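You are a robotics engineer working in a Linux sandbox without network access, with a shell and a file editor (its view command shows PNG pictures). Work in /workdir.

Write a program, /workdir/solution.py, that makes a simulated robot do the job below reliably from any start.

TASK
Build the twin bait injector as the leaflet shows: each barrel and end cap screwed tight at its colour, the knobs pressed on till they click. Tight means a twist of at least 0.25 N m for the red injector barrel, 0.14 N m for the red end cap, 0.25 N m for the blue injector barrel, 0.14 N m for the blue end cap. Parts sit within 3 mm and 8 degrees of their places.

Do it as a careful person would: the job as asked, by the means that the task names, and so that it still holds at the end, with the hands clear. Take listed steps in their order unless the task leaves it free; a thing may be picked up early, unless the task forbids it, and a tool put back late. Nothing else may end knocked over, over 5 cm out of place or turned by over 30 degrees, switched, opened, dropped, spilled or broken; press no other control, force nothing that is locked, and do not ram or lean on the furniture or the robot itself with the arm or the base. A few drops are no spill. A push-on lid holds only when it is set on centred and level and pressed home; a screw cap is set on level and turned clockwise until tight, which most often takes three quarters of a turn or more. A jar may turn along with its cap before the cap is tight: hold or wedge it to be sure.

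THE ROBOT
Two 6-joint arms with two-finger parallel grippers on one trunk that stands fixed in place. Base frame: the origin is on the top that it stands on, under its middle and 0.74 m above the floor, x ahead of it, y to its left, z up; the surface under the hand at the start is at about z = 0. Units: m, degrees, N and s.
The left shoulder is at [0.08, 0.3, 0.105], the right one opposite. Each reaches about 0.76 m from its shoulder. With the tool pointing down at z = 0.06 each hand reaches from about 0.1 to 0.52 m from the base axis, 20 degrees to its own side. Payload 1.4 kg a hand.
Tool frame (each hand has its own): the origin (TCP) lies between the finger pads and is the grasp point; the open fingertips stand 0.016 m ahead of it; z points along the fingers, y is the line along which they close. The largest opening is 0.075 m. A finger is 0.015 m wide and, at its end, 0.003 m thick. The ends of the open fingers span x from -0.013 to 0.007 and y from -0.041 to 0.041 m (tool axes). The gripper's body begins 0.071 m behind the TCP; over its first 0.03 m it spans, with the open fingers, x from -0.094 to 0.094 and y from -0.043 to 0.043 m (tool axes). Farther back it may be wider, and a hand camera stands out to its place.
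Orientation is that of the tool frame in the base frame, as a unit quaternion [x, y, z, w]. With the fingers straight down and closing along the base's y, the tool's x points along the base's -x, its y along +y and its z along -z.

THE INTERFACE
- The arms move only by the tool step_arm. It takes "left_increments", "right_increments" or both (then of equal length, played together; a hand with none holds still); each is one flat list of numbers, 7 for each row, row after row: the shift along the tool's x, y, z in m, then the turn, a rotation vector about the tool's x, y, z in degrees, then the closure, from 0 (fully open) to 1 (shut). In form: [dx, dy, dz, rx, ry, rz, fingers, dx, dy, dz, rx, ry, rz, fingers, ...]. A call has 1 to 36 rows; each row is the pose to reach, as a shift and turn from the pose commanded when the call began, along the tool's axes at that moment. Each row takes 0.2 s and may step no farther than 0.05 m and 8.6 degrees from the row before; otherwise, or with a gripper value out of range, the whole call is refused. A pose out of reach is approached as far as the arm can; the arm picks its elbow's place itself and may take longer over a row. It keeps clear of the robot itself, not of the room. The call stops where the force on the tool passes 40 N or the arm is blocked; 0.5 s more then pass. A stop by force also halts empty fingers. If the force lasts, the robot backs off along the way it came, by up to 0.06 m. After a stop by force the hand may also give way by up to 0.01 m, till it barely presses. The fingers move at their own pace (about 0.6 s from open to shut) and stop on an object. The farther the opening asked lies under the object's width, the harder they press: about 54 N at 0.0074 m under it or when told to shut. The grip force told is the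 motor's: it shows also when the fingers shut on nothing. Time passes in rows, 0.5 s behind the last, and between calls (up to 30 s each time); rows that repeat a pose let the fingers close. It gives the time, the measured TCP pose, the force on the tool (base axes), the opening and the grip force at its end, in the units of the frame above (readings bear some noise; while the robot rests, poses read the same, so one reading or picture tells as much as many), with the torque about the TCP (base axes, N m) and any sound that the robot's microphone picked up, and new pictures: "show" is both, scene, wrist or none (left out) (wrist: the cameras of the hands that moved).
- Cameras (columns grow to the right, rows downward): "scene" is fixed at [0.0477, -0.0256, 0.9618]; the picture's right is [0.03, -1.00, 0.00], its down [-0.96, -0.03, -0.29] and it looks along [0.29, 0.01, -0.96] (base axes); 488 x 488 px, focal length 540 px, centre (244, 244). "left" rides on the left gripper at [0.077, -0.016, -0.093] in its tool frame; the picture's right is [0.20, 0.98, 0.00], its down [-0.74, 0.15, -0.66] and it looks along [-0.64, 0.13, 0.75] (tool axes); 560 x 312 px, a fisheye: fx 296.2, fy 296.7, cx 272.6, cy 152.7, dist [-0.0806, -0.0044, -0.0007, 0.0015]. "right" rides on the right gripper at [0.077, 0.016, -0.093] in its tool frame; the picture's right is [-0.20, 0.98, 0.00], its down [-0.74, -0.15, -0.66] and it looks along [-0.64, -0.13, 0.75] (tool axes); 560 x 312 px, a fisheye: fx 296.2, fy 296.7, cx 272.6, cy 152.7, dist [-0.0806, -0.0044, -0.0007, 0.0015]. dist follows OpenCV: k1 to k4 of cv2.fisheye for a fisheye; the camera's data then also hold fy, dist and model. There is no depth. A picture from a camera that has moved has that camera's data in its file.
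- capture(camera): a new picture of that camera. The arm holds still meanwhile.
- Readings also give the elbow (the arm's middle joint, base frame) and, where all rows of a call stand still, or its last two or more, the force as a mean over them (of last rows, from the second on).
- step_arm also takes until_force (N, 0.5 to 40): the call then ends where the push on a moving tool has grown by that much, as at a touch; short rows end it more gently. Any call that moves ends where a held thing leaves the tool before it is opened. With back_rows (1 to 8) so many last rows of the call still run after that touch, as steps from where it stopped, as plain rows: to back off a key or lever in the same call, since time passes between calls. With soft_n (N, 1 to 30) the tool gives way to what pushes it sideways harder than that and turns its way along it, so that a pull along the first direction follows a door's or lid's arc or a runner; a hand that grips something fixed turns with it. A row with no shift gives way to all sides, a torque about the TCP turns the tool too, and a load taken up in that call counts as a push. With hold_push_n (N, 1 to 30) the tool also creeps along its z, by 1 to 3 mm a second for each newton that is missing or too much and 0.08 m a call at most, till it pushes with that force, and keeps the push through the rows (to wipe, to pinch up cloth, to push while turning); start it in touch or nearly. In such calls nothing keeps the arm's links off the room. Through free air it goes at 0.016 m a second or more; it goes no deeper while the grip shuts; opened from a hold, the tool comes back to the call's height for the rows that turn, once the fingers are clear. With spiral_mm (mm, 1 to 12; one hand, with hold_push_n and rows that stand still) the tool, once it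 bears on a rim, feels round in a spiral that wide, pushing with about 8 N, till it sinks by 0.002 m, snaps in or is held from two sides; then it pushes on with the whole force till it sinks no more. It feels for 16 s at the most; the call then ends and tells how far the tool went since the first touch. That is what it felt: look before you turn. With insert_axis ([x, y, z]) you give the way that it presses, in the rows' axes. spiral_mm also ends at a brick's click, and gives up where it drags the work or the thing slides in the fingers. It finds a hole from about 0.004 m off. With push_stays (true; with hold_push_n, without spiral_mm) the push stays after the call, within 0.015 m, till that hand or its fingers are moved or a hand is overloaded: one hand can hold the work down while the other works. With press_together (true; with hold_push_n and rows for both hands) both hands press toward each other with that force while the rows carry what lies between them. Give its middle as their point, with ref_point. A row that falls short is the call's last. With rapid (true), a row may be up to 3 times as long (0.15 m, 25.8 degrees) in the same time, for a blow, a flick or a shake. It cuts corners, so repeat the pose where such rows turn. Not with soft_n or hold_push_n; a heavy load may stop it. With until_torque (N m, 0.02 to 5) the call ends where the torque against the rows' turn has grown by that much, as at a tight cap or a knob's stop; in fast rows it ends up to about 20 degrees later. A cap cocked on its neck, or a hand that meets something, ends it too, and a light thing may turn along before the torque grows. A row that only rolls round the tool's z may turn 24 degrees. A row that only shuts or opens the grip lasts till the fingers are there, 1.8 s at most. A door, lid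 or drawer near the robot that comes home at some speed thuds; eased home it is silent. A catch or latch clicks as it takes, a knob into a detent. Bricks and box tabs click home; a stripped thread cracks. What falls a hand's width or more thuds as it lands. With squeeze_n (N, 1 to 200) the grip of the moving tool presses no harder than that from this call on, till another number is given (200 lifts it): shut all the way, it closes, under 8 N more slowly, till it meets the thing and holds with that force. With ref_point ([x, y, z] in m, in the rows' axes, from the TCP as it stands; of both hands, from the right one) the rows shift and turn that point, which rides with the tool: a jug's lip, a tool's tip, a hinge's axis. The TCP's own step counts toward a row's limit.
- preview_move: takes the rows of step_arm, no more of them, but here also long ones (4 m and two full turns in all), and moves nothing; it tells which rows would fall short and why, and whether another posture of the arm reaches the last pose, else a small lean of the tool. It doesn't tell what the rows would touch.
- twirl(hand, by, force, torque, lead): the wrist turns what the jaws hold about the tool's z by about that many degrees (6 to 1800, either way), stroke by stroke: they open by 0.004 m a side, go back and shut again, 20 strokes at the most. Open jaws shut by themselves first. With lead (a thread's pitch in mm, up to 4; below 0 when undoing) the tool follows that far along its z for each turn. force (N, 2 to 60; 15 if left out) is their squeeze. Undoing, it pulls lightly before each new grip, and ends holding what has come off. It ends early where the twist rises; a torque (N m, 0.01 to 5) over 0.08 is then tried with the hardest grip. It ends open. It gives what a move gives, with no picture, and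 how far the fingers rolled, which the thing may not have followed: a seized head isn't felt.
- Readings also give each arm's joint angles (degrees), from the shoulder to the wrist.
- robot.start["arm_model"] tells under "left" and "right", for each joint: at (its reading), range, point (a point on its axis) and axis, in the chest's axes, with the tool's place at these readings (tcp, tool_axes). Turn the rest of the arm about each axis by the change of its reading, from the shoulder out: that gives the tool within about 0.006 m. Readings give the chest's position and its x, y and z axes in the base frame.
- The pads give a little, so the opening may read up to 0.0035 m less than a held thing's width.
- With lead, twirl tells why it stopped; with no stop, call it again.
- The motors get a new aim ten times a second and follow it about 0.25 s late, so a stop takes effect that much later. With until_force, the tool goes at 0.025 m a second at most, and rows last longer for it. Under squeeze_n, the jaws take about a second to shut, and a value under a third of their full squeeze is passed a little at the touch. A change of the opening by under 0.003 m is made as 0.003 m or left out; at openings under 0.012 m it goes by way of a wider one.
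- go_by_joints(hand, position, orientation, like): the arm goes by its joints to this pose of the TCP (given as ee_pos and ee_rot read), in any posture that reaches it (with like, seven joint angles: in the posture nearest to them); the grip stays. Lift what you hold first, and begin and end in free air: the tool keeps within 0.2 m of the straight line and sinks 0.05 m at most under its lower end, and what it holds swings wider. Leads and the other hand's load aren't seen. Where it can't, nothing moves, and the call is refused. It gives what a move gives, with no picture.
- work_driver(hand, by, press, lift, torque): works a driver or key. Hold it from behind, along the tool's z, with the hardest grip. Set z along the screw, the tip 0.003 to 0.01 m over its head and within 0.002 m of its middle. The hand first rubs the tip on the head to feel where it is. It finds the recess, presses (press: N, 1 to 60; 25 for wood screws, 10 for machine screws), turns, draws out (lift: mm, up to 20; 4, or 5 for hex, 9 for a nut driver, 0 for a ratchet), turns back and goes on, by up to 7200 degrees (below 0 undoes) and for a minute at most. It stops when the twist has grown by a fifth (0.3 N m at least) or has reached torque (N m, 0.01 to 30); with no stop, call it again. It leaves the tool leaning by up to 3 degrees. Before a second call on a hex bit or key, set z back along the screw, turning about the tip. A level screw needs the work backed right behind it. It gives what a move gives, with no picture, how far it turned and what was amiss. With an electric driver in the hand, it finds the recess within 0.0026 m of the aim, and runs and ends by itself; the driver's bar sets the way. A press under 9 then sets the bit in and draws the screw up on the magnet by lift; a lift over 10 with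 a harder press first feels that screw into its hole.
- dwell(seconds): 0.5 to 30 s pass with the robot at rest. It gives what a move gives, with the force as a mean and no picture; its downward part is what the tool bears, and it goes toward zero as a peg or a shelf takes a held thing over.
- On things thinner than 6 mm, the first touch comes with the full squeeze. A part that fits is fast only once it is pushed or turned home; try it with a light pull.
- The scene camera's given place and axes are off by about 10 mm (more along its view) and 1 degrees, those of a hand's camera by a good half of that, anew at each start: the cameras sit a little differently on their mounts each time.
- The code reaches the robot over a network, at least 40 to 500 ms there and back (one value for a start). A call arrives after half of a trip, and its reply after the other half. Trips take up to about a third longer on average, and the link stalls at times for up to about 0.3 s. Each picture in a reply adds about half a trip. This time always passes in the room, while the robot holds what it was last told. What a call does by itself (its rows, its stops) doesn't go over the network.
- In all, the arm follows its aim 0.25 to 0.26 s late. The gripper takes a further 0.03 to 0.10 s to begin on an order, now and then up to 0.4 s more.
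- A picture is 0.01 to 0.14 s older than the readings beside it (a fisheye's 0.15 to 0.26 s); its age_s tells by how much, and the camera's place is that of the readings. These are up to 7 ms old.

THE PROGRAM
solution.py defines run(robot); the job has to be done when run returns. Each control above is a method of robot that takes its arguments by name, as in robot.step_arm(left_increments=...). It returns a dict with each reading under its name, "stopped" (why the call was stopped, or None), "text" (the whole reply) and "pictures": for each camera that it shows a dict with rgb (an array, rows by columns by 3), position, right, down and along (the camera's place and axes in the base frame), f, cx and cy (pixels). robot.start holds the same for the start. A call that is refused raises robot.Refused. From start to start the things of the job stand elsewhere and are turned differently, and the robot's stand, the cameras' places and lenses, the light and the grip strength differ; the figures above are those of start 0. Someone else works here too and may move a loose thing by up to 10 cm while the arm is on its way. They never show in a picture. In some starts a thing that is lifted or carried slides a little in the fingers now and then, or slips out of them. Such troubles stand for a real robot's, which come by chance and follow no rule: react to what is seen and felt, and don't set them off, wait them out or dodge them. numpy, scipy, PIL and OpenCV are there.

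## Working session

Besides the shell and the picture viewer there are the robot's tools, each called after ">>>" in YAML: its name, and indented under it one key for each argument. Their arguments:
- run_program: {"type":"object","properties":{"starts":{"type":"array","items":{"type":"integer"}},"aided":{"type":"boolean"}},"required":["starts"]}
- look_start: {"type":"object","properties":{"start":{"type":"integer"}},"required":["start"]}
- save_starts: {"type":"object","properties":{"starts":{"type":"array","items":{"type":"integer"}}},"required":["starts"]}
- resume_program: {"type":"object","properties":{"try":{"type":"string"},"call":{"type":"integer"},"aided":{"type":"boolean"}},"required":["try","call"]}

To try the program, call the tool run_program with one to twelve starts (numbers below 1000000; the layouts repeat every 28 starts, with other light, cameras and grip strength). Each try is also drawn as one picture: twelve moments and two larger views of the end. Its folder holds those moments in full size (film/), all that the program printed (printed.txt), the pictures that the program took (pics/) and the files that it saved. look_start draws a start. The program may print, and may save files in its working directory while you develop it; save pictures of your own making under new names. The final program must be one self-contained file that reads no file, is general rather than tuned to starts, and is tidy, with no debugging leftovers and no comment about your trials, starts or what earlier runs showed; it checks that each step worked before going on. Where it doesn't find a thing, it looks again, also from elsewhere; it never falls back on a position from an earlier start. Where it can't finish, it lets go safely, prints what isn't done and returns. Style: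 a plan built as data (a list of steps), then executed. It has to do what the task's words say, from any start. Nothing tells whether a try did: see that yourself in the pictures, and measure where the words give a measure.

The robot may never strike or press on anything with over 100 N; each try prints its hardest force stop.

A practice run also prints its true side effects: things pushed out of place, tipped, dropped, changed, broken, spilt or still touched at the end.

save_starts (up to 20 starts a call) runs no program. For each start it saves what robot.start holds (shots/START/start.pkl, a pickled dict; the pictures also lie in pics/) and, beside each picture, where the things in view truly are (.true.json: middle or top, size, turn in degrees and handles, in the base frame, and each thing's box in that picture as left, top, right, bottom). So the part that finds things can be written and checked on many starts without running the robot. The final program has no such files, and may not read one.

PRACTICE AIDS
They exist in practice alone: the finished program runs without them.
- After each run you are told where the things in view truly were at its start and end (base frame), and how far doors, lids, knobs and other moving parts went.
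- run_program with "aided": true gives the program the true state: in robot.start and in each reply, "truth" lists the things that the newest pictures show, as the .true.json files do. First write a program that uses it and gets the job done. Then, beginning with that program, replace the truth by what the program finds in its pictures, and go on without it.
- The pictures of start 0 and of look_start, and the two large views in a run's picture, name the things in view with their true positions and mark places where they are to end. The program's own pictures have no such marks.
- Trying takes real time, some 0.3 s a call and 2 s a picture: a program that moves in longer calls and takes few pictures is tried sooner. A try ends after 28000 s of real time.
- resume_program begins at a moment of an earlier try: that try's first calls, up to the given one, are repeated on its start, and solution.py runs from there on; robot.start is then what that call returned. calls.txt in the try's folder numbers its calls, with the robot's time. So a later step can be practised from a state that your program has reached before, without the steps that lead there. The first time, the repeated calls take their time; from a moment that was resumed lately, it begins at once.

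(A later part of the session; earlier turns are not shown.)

```bash
cd /workdir; ls; wc -l src/*.py dev/*.py; cat dev/build.sh; cat dev/rec.py; cat dev/ed.py; free -m; nproc
```

```text
dev
pics
runs
shots
solution.py
src
start0
v
   202 src/a_geo.py
   186 src/b_shapes.py
   220 src/c_vision.py
   155 src/d_calib.py
   125 src/e_find.py
    62 src/f_room.py
   255 src/g_arm.py
   187 src/h_parts.py
   293 src/i_bench.py
   217 src/j_grips.py
   119 src/k_skills.py
   397 src/l_builder.py
    70 src/m_plan.py
    77 dev/blockfit.py
    34 dev/blockfit2.py
    29 dev/cal1.py
    29 dev/cover.py
    24 dev/cover2.py
     9 dev/crop.py
    14 dev/crops.py
    30 dev/dims.py
     5 dev/dims2.py
    41 dev/e1.py
    14 dev/e10.py
    26 dev/e11.py
    18 dev/e12.py
    25 dev/e13.py
    23 dev/e14.py
    27 dev/e15.py
    23 dev/e16.py
    12 dev/e17.py
    41 dev/e18.py
    17 dev/e19.py
    28 dev/e2.py
    30 dev/e20.py
    10 dev/e21.py
    27 dev/e22.py
     9 dev/e23.py
    14 dev/e24.py
    22 dev/e25.py
    20 dev/e3.py
    20 dev/e4.py
    43 dev/e5.py
    59 dev/e6.py
    46 dev/e7.py
    27 dev/e8.py
    11 dev/e9.py
     4 dev/ed.py
    29 dev/exp_base.py
    64 dev/fingerfit.py
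     9 dev/h20.py
    97 dev/kin0.py
    37 dev/kinfit.py
    31 dev/layouts.py
    21 dev/logwrap.py
     5 dev/mk.py
    16 dev/mont.py
    19 dev/noise.py
    50 dev/off.py
    16 dev/plot.py
    31 dev/prof.py
    90 dev/rec.py
    25 dev/selfc.py
    26 dev/selfc2.py
    19 dev/stiff.py
     7 dev/t1.py
    26 dev/tall.py
    18 dev/tblock.py
    18 dev/tclose.py
    40 dev/tplan.py
    13 dev/tsurvey.py
    11 dev/util.py
    58 dev/vis0.py
     8 dev/vk.py
    17 dev/vpart.py
    10 dev/vs.py
    24 dev/w1.py
    11 dev/w2.py
    20 dev/x1.py
     3 dev/x2.py
  4245 total
#!/bin/bash
# build.sh [dev files...]: src modules + the given dev files -> solution.py
cd /workdir; cat src/[a-y]_*.py "$@" > solution.py; python3 -c "import ast;ast.parse(open('solution.py').read())" && wc -l solution.py


# ---- development only: logging
import pickle, time, traceback
np.set_printoptions(precision=2, suppress=True, linewidth=200)
_logf = None
class TooLong(BaseException): pass
class Rec:
    def __init__(s, r): s.r, s.start, s.Refused, s.n, s.t, s.truth = r, r.start, r.Refused, 0, r.start['time'], {}
    def __getattr__(s, name):
        def call(**kw):
            if s.t > 4300: raise TooLong()
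            o = getattr(s.r, name)(**kw); s.n += 1; s.t = o.get('time', s.t); s.last = o
            return o
        return call
REC = None; SHOTS = []
def log(*a):
    global _logf
    if _logf is None: _logf = open('log.txt', 'w')
    print('%4d %5.0f %4.0f' % (REC.n, REC.t, time.process_time()), *[np.round(x, 2) if isinstance(x, (float, np.floating)) else x for x in a], file=_logf, flush=True)
_picture = Arm.picture
def _pic(self):
    s = _picture(self); s.truth = REC.last.get('truth'); s.n = REC.n; s.tag = TAG[0]; s.gains = self.gains; SHOTS.append(s)
    for o in SHOTS[-60:-45]:
        if o not in BENCH[0].overview: o.rgb = o.layers = o.floors = o.mask = None
    return s
Arm.picture = _pic
TAG = ['']
def save_shots(bench, extra=None):
    L = []
    for s in SHOTS:
        d = {k: v for k, v in s.__dict__.items() if k not in ('rgb', 'layers', 'floors', 'shares', 'raw', 'mask')}; d['gains'] = bench.arms[s.name].gains; L.append(d)
    c = bench.calibration
    pickle.dump(dict(shots=L, cal=(c.state, c.covariance, c.known), fixed=[p for _, p in bench.fixed], extra=extra), open('shots.pkl', 'wb'))
import os, copyreg
def _strip(s):
    d = {k: v for k, v in s.__dict__.items() if k not in ('rgb', 'layers', 'floors', 'shares', 'mask')}; return _unstrip, (d,)
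def _unstrip(d):
    s = Shot.__new__(Shot); s.__dict__.update(d); s.rgb = (s.raw * (1 if s.gains is None else s.gains)).astype(np.float32); s.layers = {}; s.floors = {}; s.mask = None; return s
def checkpoint(B, label):
    b = B.bench; c = b.calibration
    arms = {n: {k: (v.name if k == 'held' and v else v) for k, v in a.__dict__.items() if k not in ('robot', 'calibration', 'reply', 'mate')} for n, a in b.arms.items()}
    parts = {n: {k: v for k, v in p.__dict__.items() if k not in ('kind', 'seat', 'home')} for n, p in b.parts.items()}
    pickle.dump(dict(cal=(c.state, c.covariance, c.known), arms=arms, parts=parts, fixed=b.fixed[-1][1], clutter=b.clutter[::CELL, ::CELL].astype(np.float16), label=label), open('ck_%d.pkl' % REC.n, 'wb'))
    import resource; log('CHECKPOINT', REC.n, label, resource.getrusage(0).ru_maxrss // 1024)
def restore(B, run, n):
    import glob
    D = pickle.load(open(glob.glob('/workdir/runs/%s*/ck_%d.pkl' % (run, n))[0], 'rb')); b = B.bench; c = b.calibration; REC.n = n
    c.state, c.covariance, c.known = D['cal']; b.fixed = [(MAST, np.eye(4)), (LEAFLET, D['fixed'])]; b.clutter = D['clutter'].astype(np.float32); b.surveyed, b.sweeps = True, 2
    if b.clutter.shape != tuple(EXTENT): b.clutter = np.kron(b.clutter, np.ones((CELL, CELL), np.float32))
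    for k, d in D['parts'].items(): b.parts[k].__dict__.update(d)
    for k, d in D['arms'].items():
        b.arms[k].__dict__.update(d); b.arms[k].held = b.parts[d['held']] if d['held'] else None
def truth_of(part):
    key = {'insert': 'insert', 'ring': 'seal', 'barrel': 'injector barrel', 'brace': 'brace', 'rod': 'plunger', 'cap': 'end cap', 'link': 'link bar', 'knob': 'knob'}[part.kind.name]
    L = [t for s in SHOTS[-2:] for t in s.truth or [] if key in t['name'] and 'size' in t]
    if not L or part.pose is None: return ''
    t = min(L, key=lambda t: norm(np.array(t['centre']) * 1000 - part.centre)); return 'T', [round(v * 1000) for v in t['centre']], t['tilt']
BENCH = [None]
_init = Bench.__init__
def _bi(self, robot): _init(self, robot); BENCH[0] = self
Bench.__init__ = _bi
_run = run
def run(robot):
    global REC
    REC = Rec(robot)
    try: _run(REC)
    except TooLong: log('TROUBLE too long')
    finally: save_shots(BENCH[0])
def go_on(robot, run, n, last=None):
    B, b = resumed(robot, run, n); import glob
    label = pickle.load(open(glob.glob('/workdir/runs/%s*/ck_%d.pkl' % (run, n))[0], 'rb'))['label']; T = [title(s) for s in PLAN]
    try: log('undone', execute(PLAN[T.index(label) + 1:T.index(last) + 1 if last else None], B))
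    finally: save_shots(b)
MOVES = []
_play = Arm.play
def _pl(self, aims, **o):
    q0, a0, t0 = self.q.copy(), self.aim.copy(), REC.t; _play(self, aims, **o)
    if self.reply.get('heard'): log('   heard', self.reply['heard'])
    MOVES.append(dict(name=self.name, q0=q0, a0=a0, t0=t0, aims=np.array(aims), q=self.q.copy(), t=REC.t, n=REC.n, tag=TAG[0], F=np.array(self.reply[self.name + '_force'] + self.reply[self.name + '_ft_torque'])))
Arm.play = _pl
def save_moves(): pickle.dump(MOVES, open('moves.pkl', 'wb'))
def resumed(robot, run, n):
    global REC
    REC = Rec(robot); B = Builder(REC); restore(B, run, n)
    for a in B.bench.arms.values(): a.read(robot.start)
    return B, B.bench
def T(f, *x, **k):
    try: f(*x, **k); return True
    except Failure as e: log('   STOP', str(e)[:75])
def sub(path, old, new, count=1):
    path = '/workdir/src/' + path; t = open(path).read(); assert old in t, (path, old[:60]); open(path, 'w').write(t.replace(old, new, count))
def cut(path, start, end, new):
    path = '/workdir/src/' + path; t = open(path).read(); i = t.index(start); j = t.index(end, i) if end else len(t); open(path, 'w').write(t[:i] + new + t[j:])
               total        used        free      shared  buff/cache   available
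Mem:            3987         437        3536          13         270        3549
Swap:              0           0           0
2
```

```bash
cd /workdir; cat src/a_geo.py src/b_shapes.py src/c_vision.py
```

```text
"""Builds the twin bait injector with two arms, guided by the two hand cameras.

Lengths are in millimetres, angles in degrees, poses are 4 x 4 matrices.
"""
from collections import Counter, namedtuple
from contextlib import suppress
from itertools import islice, product

import cv2
import numpy as np
from scipy.spatial import ConvexHull
from scipy.spatial.transform import Rotation


class Failure(Exception):
    """A try at a step did not work."""


class Slip(Failure):
    """A held thing has left the fingers, if only for a moment."""


class Resistance(Failure):
    """A turning move was stopped by the torque against it."""


class NoWay(Failure):
    """A move could not be planned; nothing has moved."""


# ---------------------------------------------------------------- poses

UP = np.array([0.0, 0.0, 1.0])


def shift(x=0.0, y=0.0, z=0.0):
    x, y, z = np.broadcast_arrays(x, y, z)
    pose = np.tile(np.eye(4), x.shape + (1, 1))
    pose[..., 0, 3], pose[..., 1, 3], pose[..., 2, 3] = x, y, z
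    return pose


def turn(axis, angle):
    angle = np.radians(angle)
    pose = np.tile(np.eye(4), np.shape(angle) + (1, 1))
    i, j = (axis + 1) % 3, (axis + 2) % 3
    pose[..., i, i] = pose[..., j, j] = np.cos(angle)
    pose[..., j, i], pose[..., i, j] = np.sin(angle), -np.sin(angle)
    return pose


def rx(angle):
    return turn(0, angle)


def ry(angle):
    return turn(1, angle)


def rz(angle):
    return turn(2, angle)


def frame(axes, origin):
    pose = np.eye(4)
    pose[:3, :3], pose[:3, 3] = axes, origin
    return pose


def twist(vector):
    """The pose with this shift and rotation vector."""
    vector = np.asarray(vector, float)
    flat = vector.reshape(-1, 6)
    pose = shift(*flat[:, :3].T)
    pose[:, :3, :3] = Rotation.from_rotvec(np.radians(flat[:, 3:])).as_matrix()
    return pose.reshape(vector.shape[:-1] + (4, 4))


def untwist(pose):
    flat = pose.reshape(-1, 4, 4)
    spin = np.degrees(Rotation.from_matrix(flat[:, :3, :3]).as_rotvec())
    return np.hstack([flat[:, :3, 3], spin]).reshape(pose.shape[:-2] + (6,))


def inv(pose):
    return np.linalg.inv(pose)


def apply(pose, points):
    points = np.asarray(points, float)
    if points.ndim == 1:
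        return pose[..., :3, :3] @ points + pose[..., :3, 3]
    return points @ np.swapaxes(pose[..., :3, :3], -1, -2) + pose[..., None, :3, 3]


def norm(vector):
    return np.linalg.norm(vector, axis=-1)


def unit(vector):
    return vector / (norm(vector)[..., None] + 1e-12)


def angle_between(a, b):
    return np.degrees(np.arccos(np.clip(np.sum(unit(a) * unit(b), -1), -1, 1)))


def turning(a, b):
    """The least turn that takes one direction to another."""
    return twist([0, 0, 0, *unit(np.cross(a, b)) * angle_between(a, b)])


def about(point, spin):
    return shift(*point) @ spin @ shift(*-point)


def heading(vector):
    return np.degrees(np.arctan2(vector[..., 1], vector[..., 0]))


def wrap(angle):
    return (angle + 180) % 360 - 180


# ---------------------------------------------------------------- arm geometry

SIDES = {"left": 1, "right": -1}
DOWN = ry(180)
LOWER = np.array([-140, -88, 2, -88, -88, -118.0])
UPPER = np.array([140, 118, 175, 88, 88, 118.0])
JOINT_AXES = (2, 1, 1, 1, 0, 2)
FLANGE_TO_TOOL = shift(-44, 0, -166.3) @ DOWN
HAND_BALLS = np.array([(x, side * y, z, radius) for side in (1, -1) for x, y, z, radius in
                       ((82, 18, -109, 16), (-46, 0, -150, 32), (-8, 31, -4, 15), (-4, 45, -48, 14), (-11, 43, -65, 21), (-72, 42, -65, 22))])


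def chain(side, q):
    """The frames of the six joints and of the tool."""
    q = np.moveaxis(np.asarray(q, float), -1, 0)
    steps = [shift(60, 300 * side, 105) @ rz(q[0]), shift(x=20) @ ry(q[1]), shift(z=264) @ ry(q[2] - 90),
             shift(245, 0, 60) @ ry(q[3] - 90), shift(z=-74) @ rx(q[4]), rz(q[5]), FLANGE_TO_TOOL]
    frames = steps[:1]
    for step in steps[1:]:
        frames.append(frames[-1] @ step)
    return frames


def forward(side, q):
    return chain(side, q)[-1]


def inverse(side, tool):
    """Joint angles for a tool pose; NaN where the arm is too short."""
    flange = tool @ inv(FLANGE_TO_TOOL)
    wrist = flange[..., :3, 3] - [60, 300 * side, 105]
    swing = heading(wrist)
    local = rz(-swing) @ flange
    pitch = np.arctan2(local[..., 0, 2], local[..., 2, 2])
    lean = -np.arcsin(np.clip(local[..., 1, 2], -1, 1))
    roll = np.arctan2(local[..., 1, 0], local[..., 1, 1])
    out = norm(wrist[..., :2]) - 20 + 74 * np.sin(pitch)
    up = wrist[..., 2] + 74 * np.cos(pitch)
    upper, fore = 264.0, np.hypot(245, 60)
    cosine = (out ** 2 + up ** 2 - upper ** 2 - fore ** 2) / (2 * upper * fore)
    bend = np.arccos(np.where(np.abs(cosine) < 1, cosine, np.nan))
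    shoulder = np.arctan2(out, up) - np.arctan2(fore * np.sin(bend), upper + fore * np.cos(bend))
    elbow = bend + np.arctan2(60, 245)
    angles = np.degrees([shoulder, elbow, pitch + np.pi - shoulder - elbow, lean, roll])
    return np.stack([swing, *angles], -1)


def body_gap(q):
    """How far the hand, as a set of balls, is from the arm's own foot, shoulder and upper arm."""
    frames = chain(0, q)
    balls = apply(frames[-1], HAND_BALLS[:, :3])
    local = apply(inv(frames[1]) @ frames[-1], HAND_BALLS[:, :3])
    foot = norm(balls - np.clip(balls, (83, -85, 47), (83, 85, 47))) - 22
    upper_arm = norm(local - np.clip(local, 0, (0, 0, 264))) - 40
    return np.min(np.min([foot, norm(local) - 50, upper_arm], 0) - HAND_BALLS[:, 3], -1)


def joint_room(q):
    """How many degrees the joints are from their nearest limit, or from folding the hand onto the arm."""
    room = np.array(np.nan_to_num(np.minimum(q - LOWER, UPPER - q), nan=-90).min(-1))
    folded = (room > -5) & (q[..., 2] > 95)
    room[folded] = np.minimum(room[folded], (body_gap(q[folded]) - 3.5) / 3)
    return room


def joint_torques(side, q, point, force, torque=(0, 0, 0)):
    """What a load at a point amounts to at each joint, in N m."""
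    frames = chain(side, q)
    return np.stack([np.sum((np.cross(point - f[..., :3, 3], force) / 1000 + torque) * f[..., :3, axis], -1)
                     for f, axis in zip(frames, JOINT_AXES)], -1)


def weight_torques(side, q):
    """Roughly what the arm's own weight puts on each joint, in N m."""
    frames = chain(side, q)
    masses = [(1, (0, 0, 132), 1.3), (2, (122, 0, 30), 1.0), (3, (0, 0, -74), 0.45), (5, (0, 0, -60), 0.9)]
    return sum(joint_torques(side, q, apply(frames[link], place), -9.8 * mass * UP) * (np.arange(6) <= link)
               for link, place, mass in masses)


# ---------------------------------------------------------------- shapes


def circle(radius, z, x=0.0, y=0.0):
    count = 48 if radius > 10 else 32 if radius > 4 else 16
    angle = np.arange(count) * 2 * np.pi / count
    radius = radius / np.sqrt(np.cos(np.pi / count))
    return np.stack([x + radius * np.cos(angle), y + radius * np.sin(angle), np.full(count, float(z))], 1)


def rectangle(x0, x1, y0, y1, z):
    return np.array([[x0, y0, z], [x1, y0, z], [x1, y1, z], [x0, y1, z]], float)


def box(x0, x1, y0, y1, z0, z1):
    return np.vstack([rectangle(x0, x1, y0, y1, z0), rectangle(x0, x1, y0, y1, z1)])


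def lathe(*profile, x=0.0, y=0.0):
    """A convex body of revolution from (radius, height) pairs."""
    widest = max(radius for radius, _ in profile)
    return np.vstack([circle(widest, z) * [radius / widest, radius / widest, 1] for radius, z in profile]) + [x, y, 0]


def cylinder(radius, z0, z1, x=0.0, y=0.0):
    return lathe((radius, z0), (radius, z1), x=x, y=y)


def along(a, b, spacing):
    count = max(1, round(norm(b - a) / spacing))
    return a + (b - a) * ((np.arange(count) + 0.5) / count)[:, None]


class Shape:
    """Convex solids, and the edges by which a camera knows them.

    Loops are further edges on a top (+1) or bottom (-1) face, such as the rim of a hole or a
    painted patch, each with the colour that it encloses if that is a dependable one.
    """

    def __init__(self, solids, colour=None, loops=(), edged=None, spacing=3.0):
        self.solids, self.colour = solids, colour
        self.corners = np.vstack(solids)
        self.centre = (self.corners.min(0) + self.corners.max(0)) / 2
        self.radius = norm(self.corners - self.centre).max()
        hulls = [ConvexHull(solid) for solid in solids]
        planes = [np.unique(hull.equations.round(5), axis=0) for hull in hulls]
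        self.planes = np.vstack(planes)
        self.triangles = np.vstack([hull.points[hull.simplices] for hull in hulls])
        self.first_plane = np.cumsum([0] + [len(p) for p in planes[:-1]])
        edges = []
        for hull in hulls[:edged]:
            for face, others in enumerate(hull.neighbors):
                for corner, other in enumerate(others):
                    one, two = hull.equations[face, :3], hull.equations[other, :3]
                    if other > face and one @ two < 0.9999:
                        a, b = hull.points[np.delete(hull.simplices[face], corner)]
                        edges.append((a, b, one, two, one + two, one @ two < 0.9, ""))
        for loop, facing, inside in loops:
            for a, b in zip(loop, np.roll(loop, -1, 0)):
                edges.append((a, b, facing * UP, facing * UP, np.cross(b - a, UP), True, inside))
        samples = [(point, unit(b - a), one, two, unit(out), sharp, inside)
                   for a, b, one, two, out, sharp, inside in edges for point in along(a, b, spacing)]
        if samples:
            self.points, self.tangents, self.one, self.two, self.outward, self.sharp, self.inside = (
                np.array(column) for column in zip(*samples))

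    def distance(self, points):
        """No more than the distance of the points from the shape; below zero inside it."""
        heights = points @ self.planes[:, :3].T + self.planes[:, 3]
        return np.maximum.reduceat(heights, self.first_plane, axis=-1).min(-1)

    def hides(self, points, eye, grow=0.0, start=0.0):
        """Whether the lines from the points to the eye pass through the shape."""
        height = points @ self.planes[:, :3].T + self.planes[:, 3] - grow
        slope = (eye - points) @ self.planes[:, :3].T
        crossing = -height / np.where(np.abs(slope) < 1e-9, 1e-9, slope)
        enter = np.maximum.reduceat(np.where(slope < -1e-9, crossing, -np.inf), self.first_plane, axis=1)
        leave = np.minimum.reduceat(np.where(slope < -1e-9, np.inf, crossing), self.first_plane, axis=1)
        return (np.maximum(enter, start) < np.minimum(leave, 1)).any(1)


BOSS_X, BOSS_TOP, BODY_TOP, BOARD_TOP, INSERT_TOP = 34.25, 48.0, 33.2, 12.0, 57.0

BLOCK = Shape(
    [box(-80, 80, -49.9, 49.9, 0, 9.6), box(-58.5, 58.5, -24.25, 24.25, 0, BODY_TOP), box(-6, 6, -44, 0, 14, 27),
     cylinder(12, 30, BOSS_TOP, x=-BOSS_X), cylinder(12, 30, BOSS_TOP, x=BOSS_X)],
    "grey",
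    [(rectangle(-80, 80, -49.9, 49.9, 9.6), 1, "off table"), (rectangle(-58.5, 58.5, -24.25, 24.25, BODY_TOP), 1, ""),
     (rectangle(-57.8, -27.85, -46.3, -30.4, 10.7), 1, "red patch"),
     (rectangle(27.85, 57.8, -46.3, -30.4, 10.7), 1, "blue patch"),
     (circle(6.15, BOSS_TOP, x=-BOSS_X), 1, ""), (circle(6.15, BOSS_TOP, x=BOSS_X), 1, "")],
    edged=0, spacing=4.0)


def board_shape(side):
    """A parts board with its pegs, sockets and rests."""
    inner, outer = 38 * side, -38 * side
    fittings = [(17, 19, inner, 88), (9, 24, inner, -35), (3, 18, inner, 26),
                (11.5, 24, outer, 88), (16, 18, outer, 26), (15, 21, outer, -35), (11.6, 22.5, outer, -35)]
    return Shape([box(-75, 75, -117.5, 117.5, 0, BOARD_TOP), box(-45, 45, -100, -84, 0, 20)]
                 + [cylinder(radius, 0, top, x, y) for radius, top, x, y in fittings], "off table",
                 [(rectangle(-75, 75, -117.5, 117.5, BOARD_TOP), 1, "off table")], edged=0, spacing=6.0)


SLAB = Shape([box(-75, 75, -117.5, 117.5, 0, BOARD_TOP), box(-45, 45, -100, -84, 0, 20)], edged=0)


def sockets_shape(side):
    return Shape([cylinder(17, 12, 19, 38 * side, 88), cylinder(9, 12, 24, 38 * side, -35)], "black", edged=0)


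BLOCK_MARKS = [Shape([box(-6, 6, -44, -24, 14, 27)], "brass", edged=0),
               Shape([box(-58, -28, -46, -30, 9, 11)], "red", edged=0), Shape([box(28, 58, -46, -30, 9, 11)], "blue", edged=0)]
SOCKETS = {name: sockets_shape(side) for name, side in SIDES.items()}
CARD = np.array([(0, 210, 0), (0, -210, 0), (150, -210, 280), (150, 210, 280)], float)
LEAFLET = Shape([np.vstack([CARD, CARD[:2] + [205, 0, 0]])], "off table", [(CARD, 1, "off table")], edged=0, spacing=10.0)
MAST = Shape([cylinder(60, 0, 600), box(-20, 120, 240, 360, 0, 150), box(-20, 120, -360, -240, 0, 150)], edged=0)


def barrel_shape(colour):
    return Shape([cylinder(16.35, 0, 85), cylinder(19.2, 29.6, 41.7)], colour,
                 [(circle(13, 85), 1, ""), (circle(14.6, 0), -1, "")])


def cap_shape(colour):
    return Shape([cylinder(20.8, 0.4, 16)], colour, [(circle(6.5, 16), 1, ""), (circle(17.5, 0.4), -1, "")])


INSERT = Shape([cylinder(8.9, 11, 18.9), lathe((3.9, 0), (4.9, 1.1), (4.9, 12))], "brass",
               [(circle(2.25, 19), 1, "")], spacing=2.0)
RING = Shape([cylinder(18, 0.4, 4)], "orange", [(circle(12.9, 4), 1, ""), (circle(12.9, 0.4), -1, "")])
ROD = Shape([cylinder(12.5, 0, 12), cylinder(5.9, 11, 91.8), cylinder(2.95, 91, 109.5)], "pale")
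KNOB = Shape([lathe((7, 0), (12, 5), (12, 17), (8, 21))], "black", [(circle(4, 0), -1, "")], spacing=2.0)
BRACE = Shape([np.vstack([cylinder(22, 0, 8, x=x) for x in (-34, 34)])], "dark",
              [(circle(17.15, z, x=x), facing, "") for x in (-34, 34) for z, facing in ((8, 1), (0, -1))])
LINK = Shape([box(-46, 46, -9.9, 9.9, 0, 8)], "pale",
             [(circle(3.8, z, x=x), facing, "") for x in (-34, 34) for z, facing in ((8, 1), (0, -1))])

# The finger on the tool's +y side with the jaws shut: its outline as the camera sees it, and its two halves.
FINGER_OUTLINE = np.array([(-53.2, 2.75, -38.2), (-25.65, 0.7, -8), (-5.14, -0.02, 14.87), (5.71, 0.28, 15.61),
                           (6.45, 2.83, 15.89), (6.71, 7.62, -12.11), (6.75, 23.4, -50)])
FINGER_TIP = np.array([(-5.2, 0, 15.5), (6.4, 0, 15.9), (-5.2, 2.9, 15.5), (6.5, 2.9, 15.9),
                       (-29.5, 0.7, -12), (6.7, 0.3, -12), (-29.5, 7.6, -12), (6.7, 7.6, -12)])
FINGER_ROOT = np.vstack([FINGER_TIP[4:], [(-60, 3.3, -45.7), (-60, 22, -45.7), (6.8, 23.4, -50),
                                          (-93, 4, -62), (-93, 27, -62), (-93, 4, -72), (-93, 27, -72),
                                          (6.8, 3, -72), (6.8, 27, -72)]])
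FINGERS = {side: Shape([FINGER_TIP * [1, side, 1], FINGER_ROOT * [1, side, 1]], edged=0) for side in (1, -1)}


def fingers_at(tool, opening):
    return [(shape, tool @ shift(y=side * opening / 2)) for side, shape in FINGERS.items()]


def gripper_body(side):
    """The gripper without its fingers, with its camera and that camera's stalk, a little oversize."""
    return [box(-96, 9, -47, 47, -103, -69), cylinder(34, -200, -100, x=-44),
            box(68, 108, -18 * side - 20, -18 * side + 20, -127, -86),
            np.vstack([box(-15, -10, -14, 14, -150, -118), box(75, 80, -18 * side - 10, -18 * side + 10, -125, -100)])]


def thinned(points, spacing):
    return points[np.unique((points / spacing).round(), axis=0, return_index=True)[1]]


def skin(solids, spacing):
    """Points on the surfaces of convex solids."""
    points = []
    for solid in solids:
        hull = ConvexHull(solid)
        points += [solid[hull.vertices]]
        for a, b, c in solid[hull.simplices]:
            count = int(np.ceil(2 * max(norm(b - a), norm(c - a), norm(c - b)) / spacing))
            u, v = np.indices((count + 1, count + 1)).reshape(2, -1, 1) / count
            points.append((a + u * (b - a) + v * (c - a))[(u + v)[:, 0] <= 1])
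    return thinned(np.vstack(points), spacing)


FINGER_SKIN = np.vstack([FINGER_TIP, skin([FINGER_TIP], 3.5), FINGER_ROOT, skin([FINGER_ROOT], 9)])
BODY_SKIN = {side: skin(gripper_body(side), 13) for side in (1, -1)}
BODIES = {side: Shape(gripper_body(side), edged=0) for side in (1, -1)}
KEEP_OUT = {1: Shape([box(-70, 70, -70, 70, 0, 264)], edged=0), 2: Shape([box(-40, 300, -70, 70, -20, 110)], edged=0),
            6: Shape([box(-120, 130, -72, 72, -280, -60), box(-50, 50, -60, 60, -60, 20)], edged=0)}
LINK_SKINS = {2: skin([box(20, 245, -36, 36, 20, 96)], 30), 3: skin([box(-42, 80, -42, 42, -112, 36)], 25)}


# ---------------------------------------------------------------- pictures

MOUNTS = {name: frame(np.array([[0.2029 * side, -0.7385, -0.6430], [0.9792, 0.1530 * side, 0.1333 * side],
                                [0.0, -0.6567, 0.7542]]), (77.5, -16.05 * side, -93.9))
          for name, side in SIDES.items()}
TABLE_GREEN = np.array([0.308, 0.378, 0.314])


def ramp(value, zero, one):
    return np.clip((value - zero) / (one - zero), 0, 1)


def sample(image, uv, smooth=cv2.INTER_LINEAR):
    """The image's values at these pixel positions."""
    flat = np.asarray(uv, np.float32).reshape(-1, 2)
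    padded = np.zeros((-(-len(flat) // 1024) * 1024 or 1024, 2), np.float32)
    padded[:len(flat)] = flat
    values = cv2.remap(image, padded.reshape(-1, 1024, 2), None, smooth, borderMode=cv2.BORDER_REPLICATE)
    return values.reshape((-1,) + image.shape[2:])[:len(flat)].reshape(uv.shape[:-1] + image.shape[2:])


def table_cast(rgb):
    """The gains that give the table its usual green, or None if little of it shows."""
    pixels = rgb[::4, ::4].reshape(-1, 3).astype(float)
    share = pixels / (pixels.sum(1, keepdims=True) + 1)
    table = (share[:, 1] - share[:, [0, 2]].mean(1) > 0.05) & (share[:, 2] > 0.25) & (pixels[:, 1] > 60)
    return TABLE_GREEN / np.median(share[table], 0) if table.mean() > 0.15 else None


class Shot:
    """A hand camera's picture, with the state of the arm that took it."""

    def __init__(self, picture, name, aim, opening, gains):
        self.name, self.opening = name, opening
        self.rgb = (picture["rgb"] * gains).astype(np.float32)
        self.focal, self.middle = np.array([picture["f"], picture["fy"]]), np.array([picture["cx"], picture["cy"]])
        self.distortion = np.array(picture["dist"], float)
        told = frame(np.transpose([picture[k] for k in ("right", "down", "along")]), np.array(picture["position"]) * 1000)
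        self.q = inverse(SIDES[name], told @ inv(MOUNTS[name]))
        self.strain = aim - self.q
        self.tool = self.camera = self.mask = None
        self.layers, self.floors = {}, {}

    def settle(self, tool, camera):
        self.tool, self.camera, self.floors = tool, camera, {}

    def project(self, points):
        """Pixel positions of points given in the camera's frame."""
        off_axis = np.hypot(points[..., 0], points[..., 1]) + 1e-9
        angle = np.minimum(np.arctan2(off_axis, points[..., 2]), 1.5)
        square = angle * angle
        k1, k2, k3, k4 = self.distortion
        scale = angle * (1 + square * (k1 + square * (k2 + square * (k3 + square * k4)))) / off_axis
        return points[..., :2] * scale[..., None] * self.focal + self.middle

    def pixels(self, points):
        return self.project(apply(inv(self.camera), points))

    def footprints(self):
        """Where the ray of each pixel meets the table's plane; far off for those that do not."""
        angles = np.linspace(0, 1.5, 60)
        radii = (self.project(np.column_stack([np.sin(angles), 0 * angles, np.cos(angles)])) - self.middle) / self.focal
        offsets = (np.moveaxis(np.indices(self.rgb.shape[:2])[::-1], 0, -1) - self.middle) / self.focal
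        angle = np.interp(norm(offsets), radii[:, 0], angles)
        rays = np.dstack([unit(offsets) * np.sin(angle)[..., None], np.cos(angle)]) @ self.camera[:3, :3].T
        return self.camera[:3, 3] + rays * self.camera[2, 3] / np.maximum(-rays[..., 2:], 0.01)

    def in_frame(self, uv):
        """Clear of the picture's border, its dark corners and the gripper's body."""
        return (uv[..., 1] > 3) & (uv[..., 1] < 268) & (norm(uv - self.middle) < 268)

    def layer(self, name):
        """How much each pixel looks like this colour, from 0 to 1."""
        if name not in self.layers:
            self.layers[name] = self.likeness(name).astype(np.float32)
        return self.layers[name]

    def silhouette(self, things):
        image = np.zeros(self.rgb.shape[:2], np.uint8)
        for shape, pose in things:
            corners = apply(pose, shape.triangles.reshape(-1, 3)).reshape(-1, 3, 1, 3)
            shares = np.arange(0, 1, 0.125 if shape.radius > 45 else 1)[:, None]
            outlines = self.pixels((corners + (np.roll(corners, -1, 1) - corners) * shares).reshape(len(corners), -1, 3))
            for outline in outlines[self.in_frame(outlines).any(1)].round().astype(np.int32):
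                cv2.fillPoly(image, [outline], 1)
        return image

    def without(self, mask, things):
        """The mask with the things blanked out."""
        return cv2.erode((mask * (1 - self.silhouette(things))).astype(np.uint8), np.ones((5, 5))).astype(np.float32)

    def ignore(self, things=()):
        """Leaves the fingers and these things out of the search for colours."""
        if "clear" not in self.layers:
            pixels = np.moveaxis(np.indices(self.rgb.shape[:2])[::-1], 0, -1)
            self.layers["clear"] = self.without(self.in_frame(pixels), fingers_at(self.tool, self.opening))
        self.mask = self.without(self.layers["clear"], things) if things else self.layers["clear"]

    def likeness(self, name):
        if "hsv" not in self.layers:
            self.layers["hsv"] = cv2.cvtColor(cv2.GaussianBlur(self.rgb, (0, 0), 0.7) + 2, cv2.COLOR_RGB2HSV)
        hue, saturation, value = np.moveaxis(self.layers["hsv"], -1, 0)

        def near(wanted, width, soft):
            return ramp(np.abs(wrap(hue - wanted)), width + soft, width)

        if name == "table":
            return near(135, 32, 14) * ramp(saturation, 0.11, 0.19)
        if name == "off table":
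            return 1 - self.layer("table")
        if name == "wood":
            return near(34, 12, 14) * ramp(saturation, 0.22, 0.34) * ramp(saturation, 0.76, 0.66)
        if name == "brass":
            return np.max([near(52, 13, 5) * ramp(saturation, 0.52, 0.64), near(35, 8, 4) * ramp(saturation, 0.74, 0.82),
                           near(55, 9, 5) * ramp(saturation, 0.25, 0.4) * ramp(value, 170, 210)], 0)
        if name == "orange":
            return near(18, 5, 5) * ramp(saturation, 0.52, 0.66)
        if name == "red":
            return near(358, 9, 7) * ramp(saturation, 0.3, 0.55)
        if name == "blue":
            return near(228, 14, 7) * ramp(saturation, 0.3, 0.55)
        if name == "red patch":
            return near(357, 14, 12) * ramp(saturation, 0.25, 0.5)
        if name == "blue patch":
            return near(220, 16, 14) * ramp(saturation, 0.25, 0.5)
        if name == "paper":
            return ramp(saturation, 0.26, 0.18) * ramp(value, 70, 100)
        plain = ramp(saturation, 0.24, 0.13)
        if name in ("black", "dark"):
            brightest = 80 if name == "black" else 110
            return np.maximum(plain * ramp(value, brightest + 25, brightest),
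                              near(35, 30, 30) * ramp(saturation, 0.65, 0.55) * ramp(value, 62, 45))
        greenish = near(135, 32, 14) * ramp(saturation, 0.08, 0.15)
        return plain * ramp(value, 55, 85) * (1 - greenish * (name == "pale"))

    def visible_edges(self, shape, view, others):
        """The shape's edge samples in sight, and which of them border on the background."""
        eye = inv(view)[:3, 3]
        sight = eye - shape.points
        one, two = np.sum(shape.one * sight, 1) > 0, np.sum(shape.two * sight, 1) > 0
        chosen = np.flatnonzero((one != two) | (one & two & shape.sharp))
        chosen = chosen[self.in_frame(self.project(apply(view, shape.points[chosen])))]
        chosen = chosen[~shape.hides(shape.points[chosen], eye, grow=-0.15)]
        for other, other_view in others:
            local = inv(other_view) @ view
            middle = apply(other_view, other.centre)
            rays = unit(apply(view, shape.points[chosen]))
            close = np.flatnonzero(norm(np.cross(rays, middle)) < other.radius + 2)
            if len(close) and other.distance(apply(local, eye)) > 1:
                hidden = other.hides(apply(local, shape.points[chosen[close]]), apply(local, eye), grow=0.8, start=0.012)
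                chosen = np.delete(chosen, close[hidden])
        outline = one[chosen] != two[chosen]
        beside = shape.points[chosen[outline]] + 1.0 * shape.outward[chosen[outline]]
        outline[outline] = ~shape.hides(beside, eye, start=-np.inf)
        return chosen, outline

    def edges(self, shape, view, reach, others):
        """Seeks the shape's edges within reach pixels of where the view (camera from shape) puts them.

        Gives how each sample moves across its edge with a twist of the shape, how far off its edge
        lies, and how many were sought. A long reach goes by colour, a short one by contrast.
        """
        chosen, outline = self.visible_edges(shape, view, others)
        colours = np.where(outline, shape.colour, shape.inside[chosen])
        if reach > 3:
            chosen, colours = chosen[colours != ""], colours[colours != ""]
        points = shape.points[chosen]
        uv = self.project(apply(view, points))
        moves = np.stack([self.project(apply(view, points + 0.01 * axis)) - uv for axis in np.eye(3)], 2) / 0.01
        tangent = unit(np.einsum("nij,nj->ni", moves, shape.tangents[chosen]))
        normal = tangent[:, ::-1] * [1, -1]
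        slope = np.einsum("ni,nij->nj", normal, moves)
        sign = np.where(np.sum(slope * shape.outward[chosen], 1) < 0, -1, 1)[:, None]
        normal, slope = normal * sign, slope * sign
        steps = np.arange(-reach - 1.5, reach + 1.6, 0.5)
        lines = (uv[:, None, None] + steps[:, None] * normal[:, None, None]
                 + np.array([-1, 0, 1])[:, None, None] * tangent[:, None, None])
        if reach > 3:
            profile = np.zeros(lines.shape[::2])
            for colour in set(colours):
                profile[colours == colour] = sample(self.layer(colour), lines[colours == colour]).mean(1)
            contrast = 40 * (profile[:, :-4] - profile[:, 4:])
            steps = steps[2:-2]
        else:
            profile = sample(self.rgb, lines, cv2.INTER_CUBIC).mean(1)
            contrast = norm(profile[:, 2:] - profile[:, :-2])
            steps = steps[1:-1]
        offset, strength = best_peaks(contrast, steps, reach)
        found = strength > 7
        rows = np.hstack([slope, np.radians(np.cross(points, slope))])
        return rows[found], offset[found], len(chosen)


def best_peaks(contrast, steps, reach):
    """The strongest peak of each profile, nearer ones preferred, to a fraction of a step."""
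    before, here, after = contrast[:, :-2], contrast[:, 1:-1], contrast[:, 2:]
    merit = ((here >= before) & (here > after)) * here * np.exp(-0.8 * (steps[1:-1] / reach) ** 2)
    row, best = np.arange(len(contrast)), merit.argmax(1)
    before, here, after = before[row, best], here[row, best], after[row, best]
    offset = steps[1:-1][best] + np.clip(0.25 * (before - after) / np.minimum(before - 2 * here + after, -1e-6), -0.5, 0.5)
    return offset, np.where(merit[row, best] > 0, here, 0)


def robust_step(groups, prior, away, reach):
    """The change of the unknowns that best fits groups of (rows, offsets), and the information on them.

    The prior is an information matrix; the unknowns now stand `away` from its mean.
    """
    step, information = np.zeros(len(prior)), prior
    for scale in (reach / 2, reach / 4, reach / 6 + 0.1, reach / 8 + 0.15):
        information, pull = prior.copy(), -prior @ away
        for rows, offsets in groups:
            weight = 1 / (1 + ((rows @ step - offsets) / scale) ** 2) / (1 + len(offsets) / 40)
            weight /= (0.25 + reach / 12) ** 2
            information += (rows.T * weight) @ rows
            pull += rows.T @ (weight * offsets)
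        step = np.linalg.solve(information, pull)
    return step, information
```

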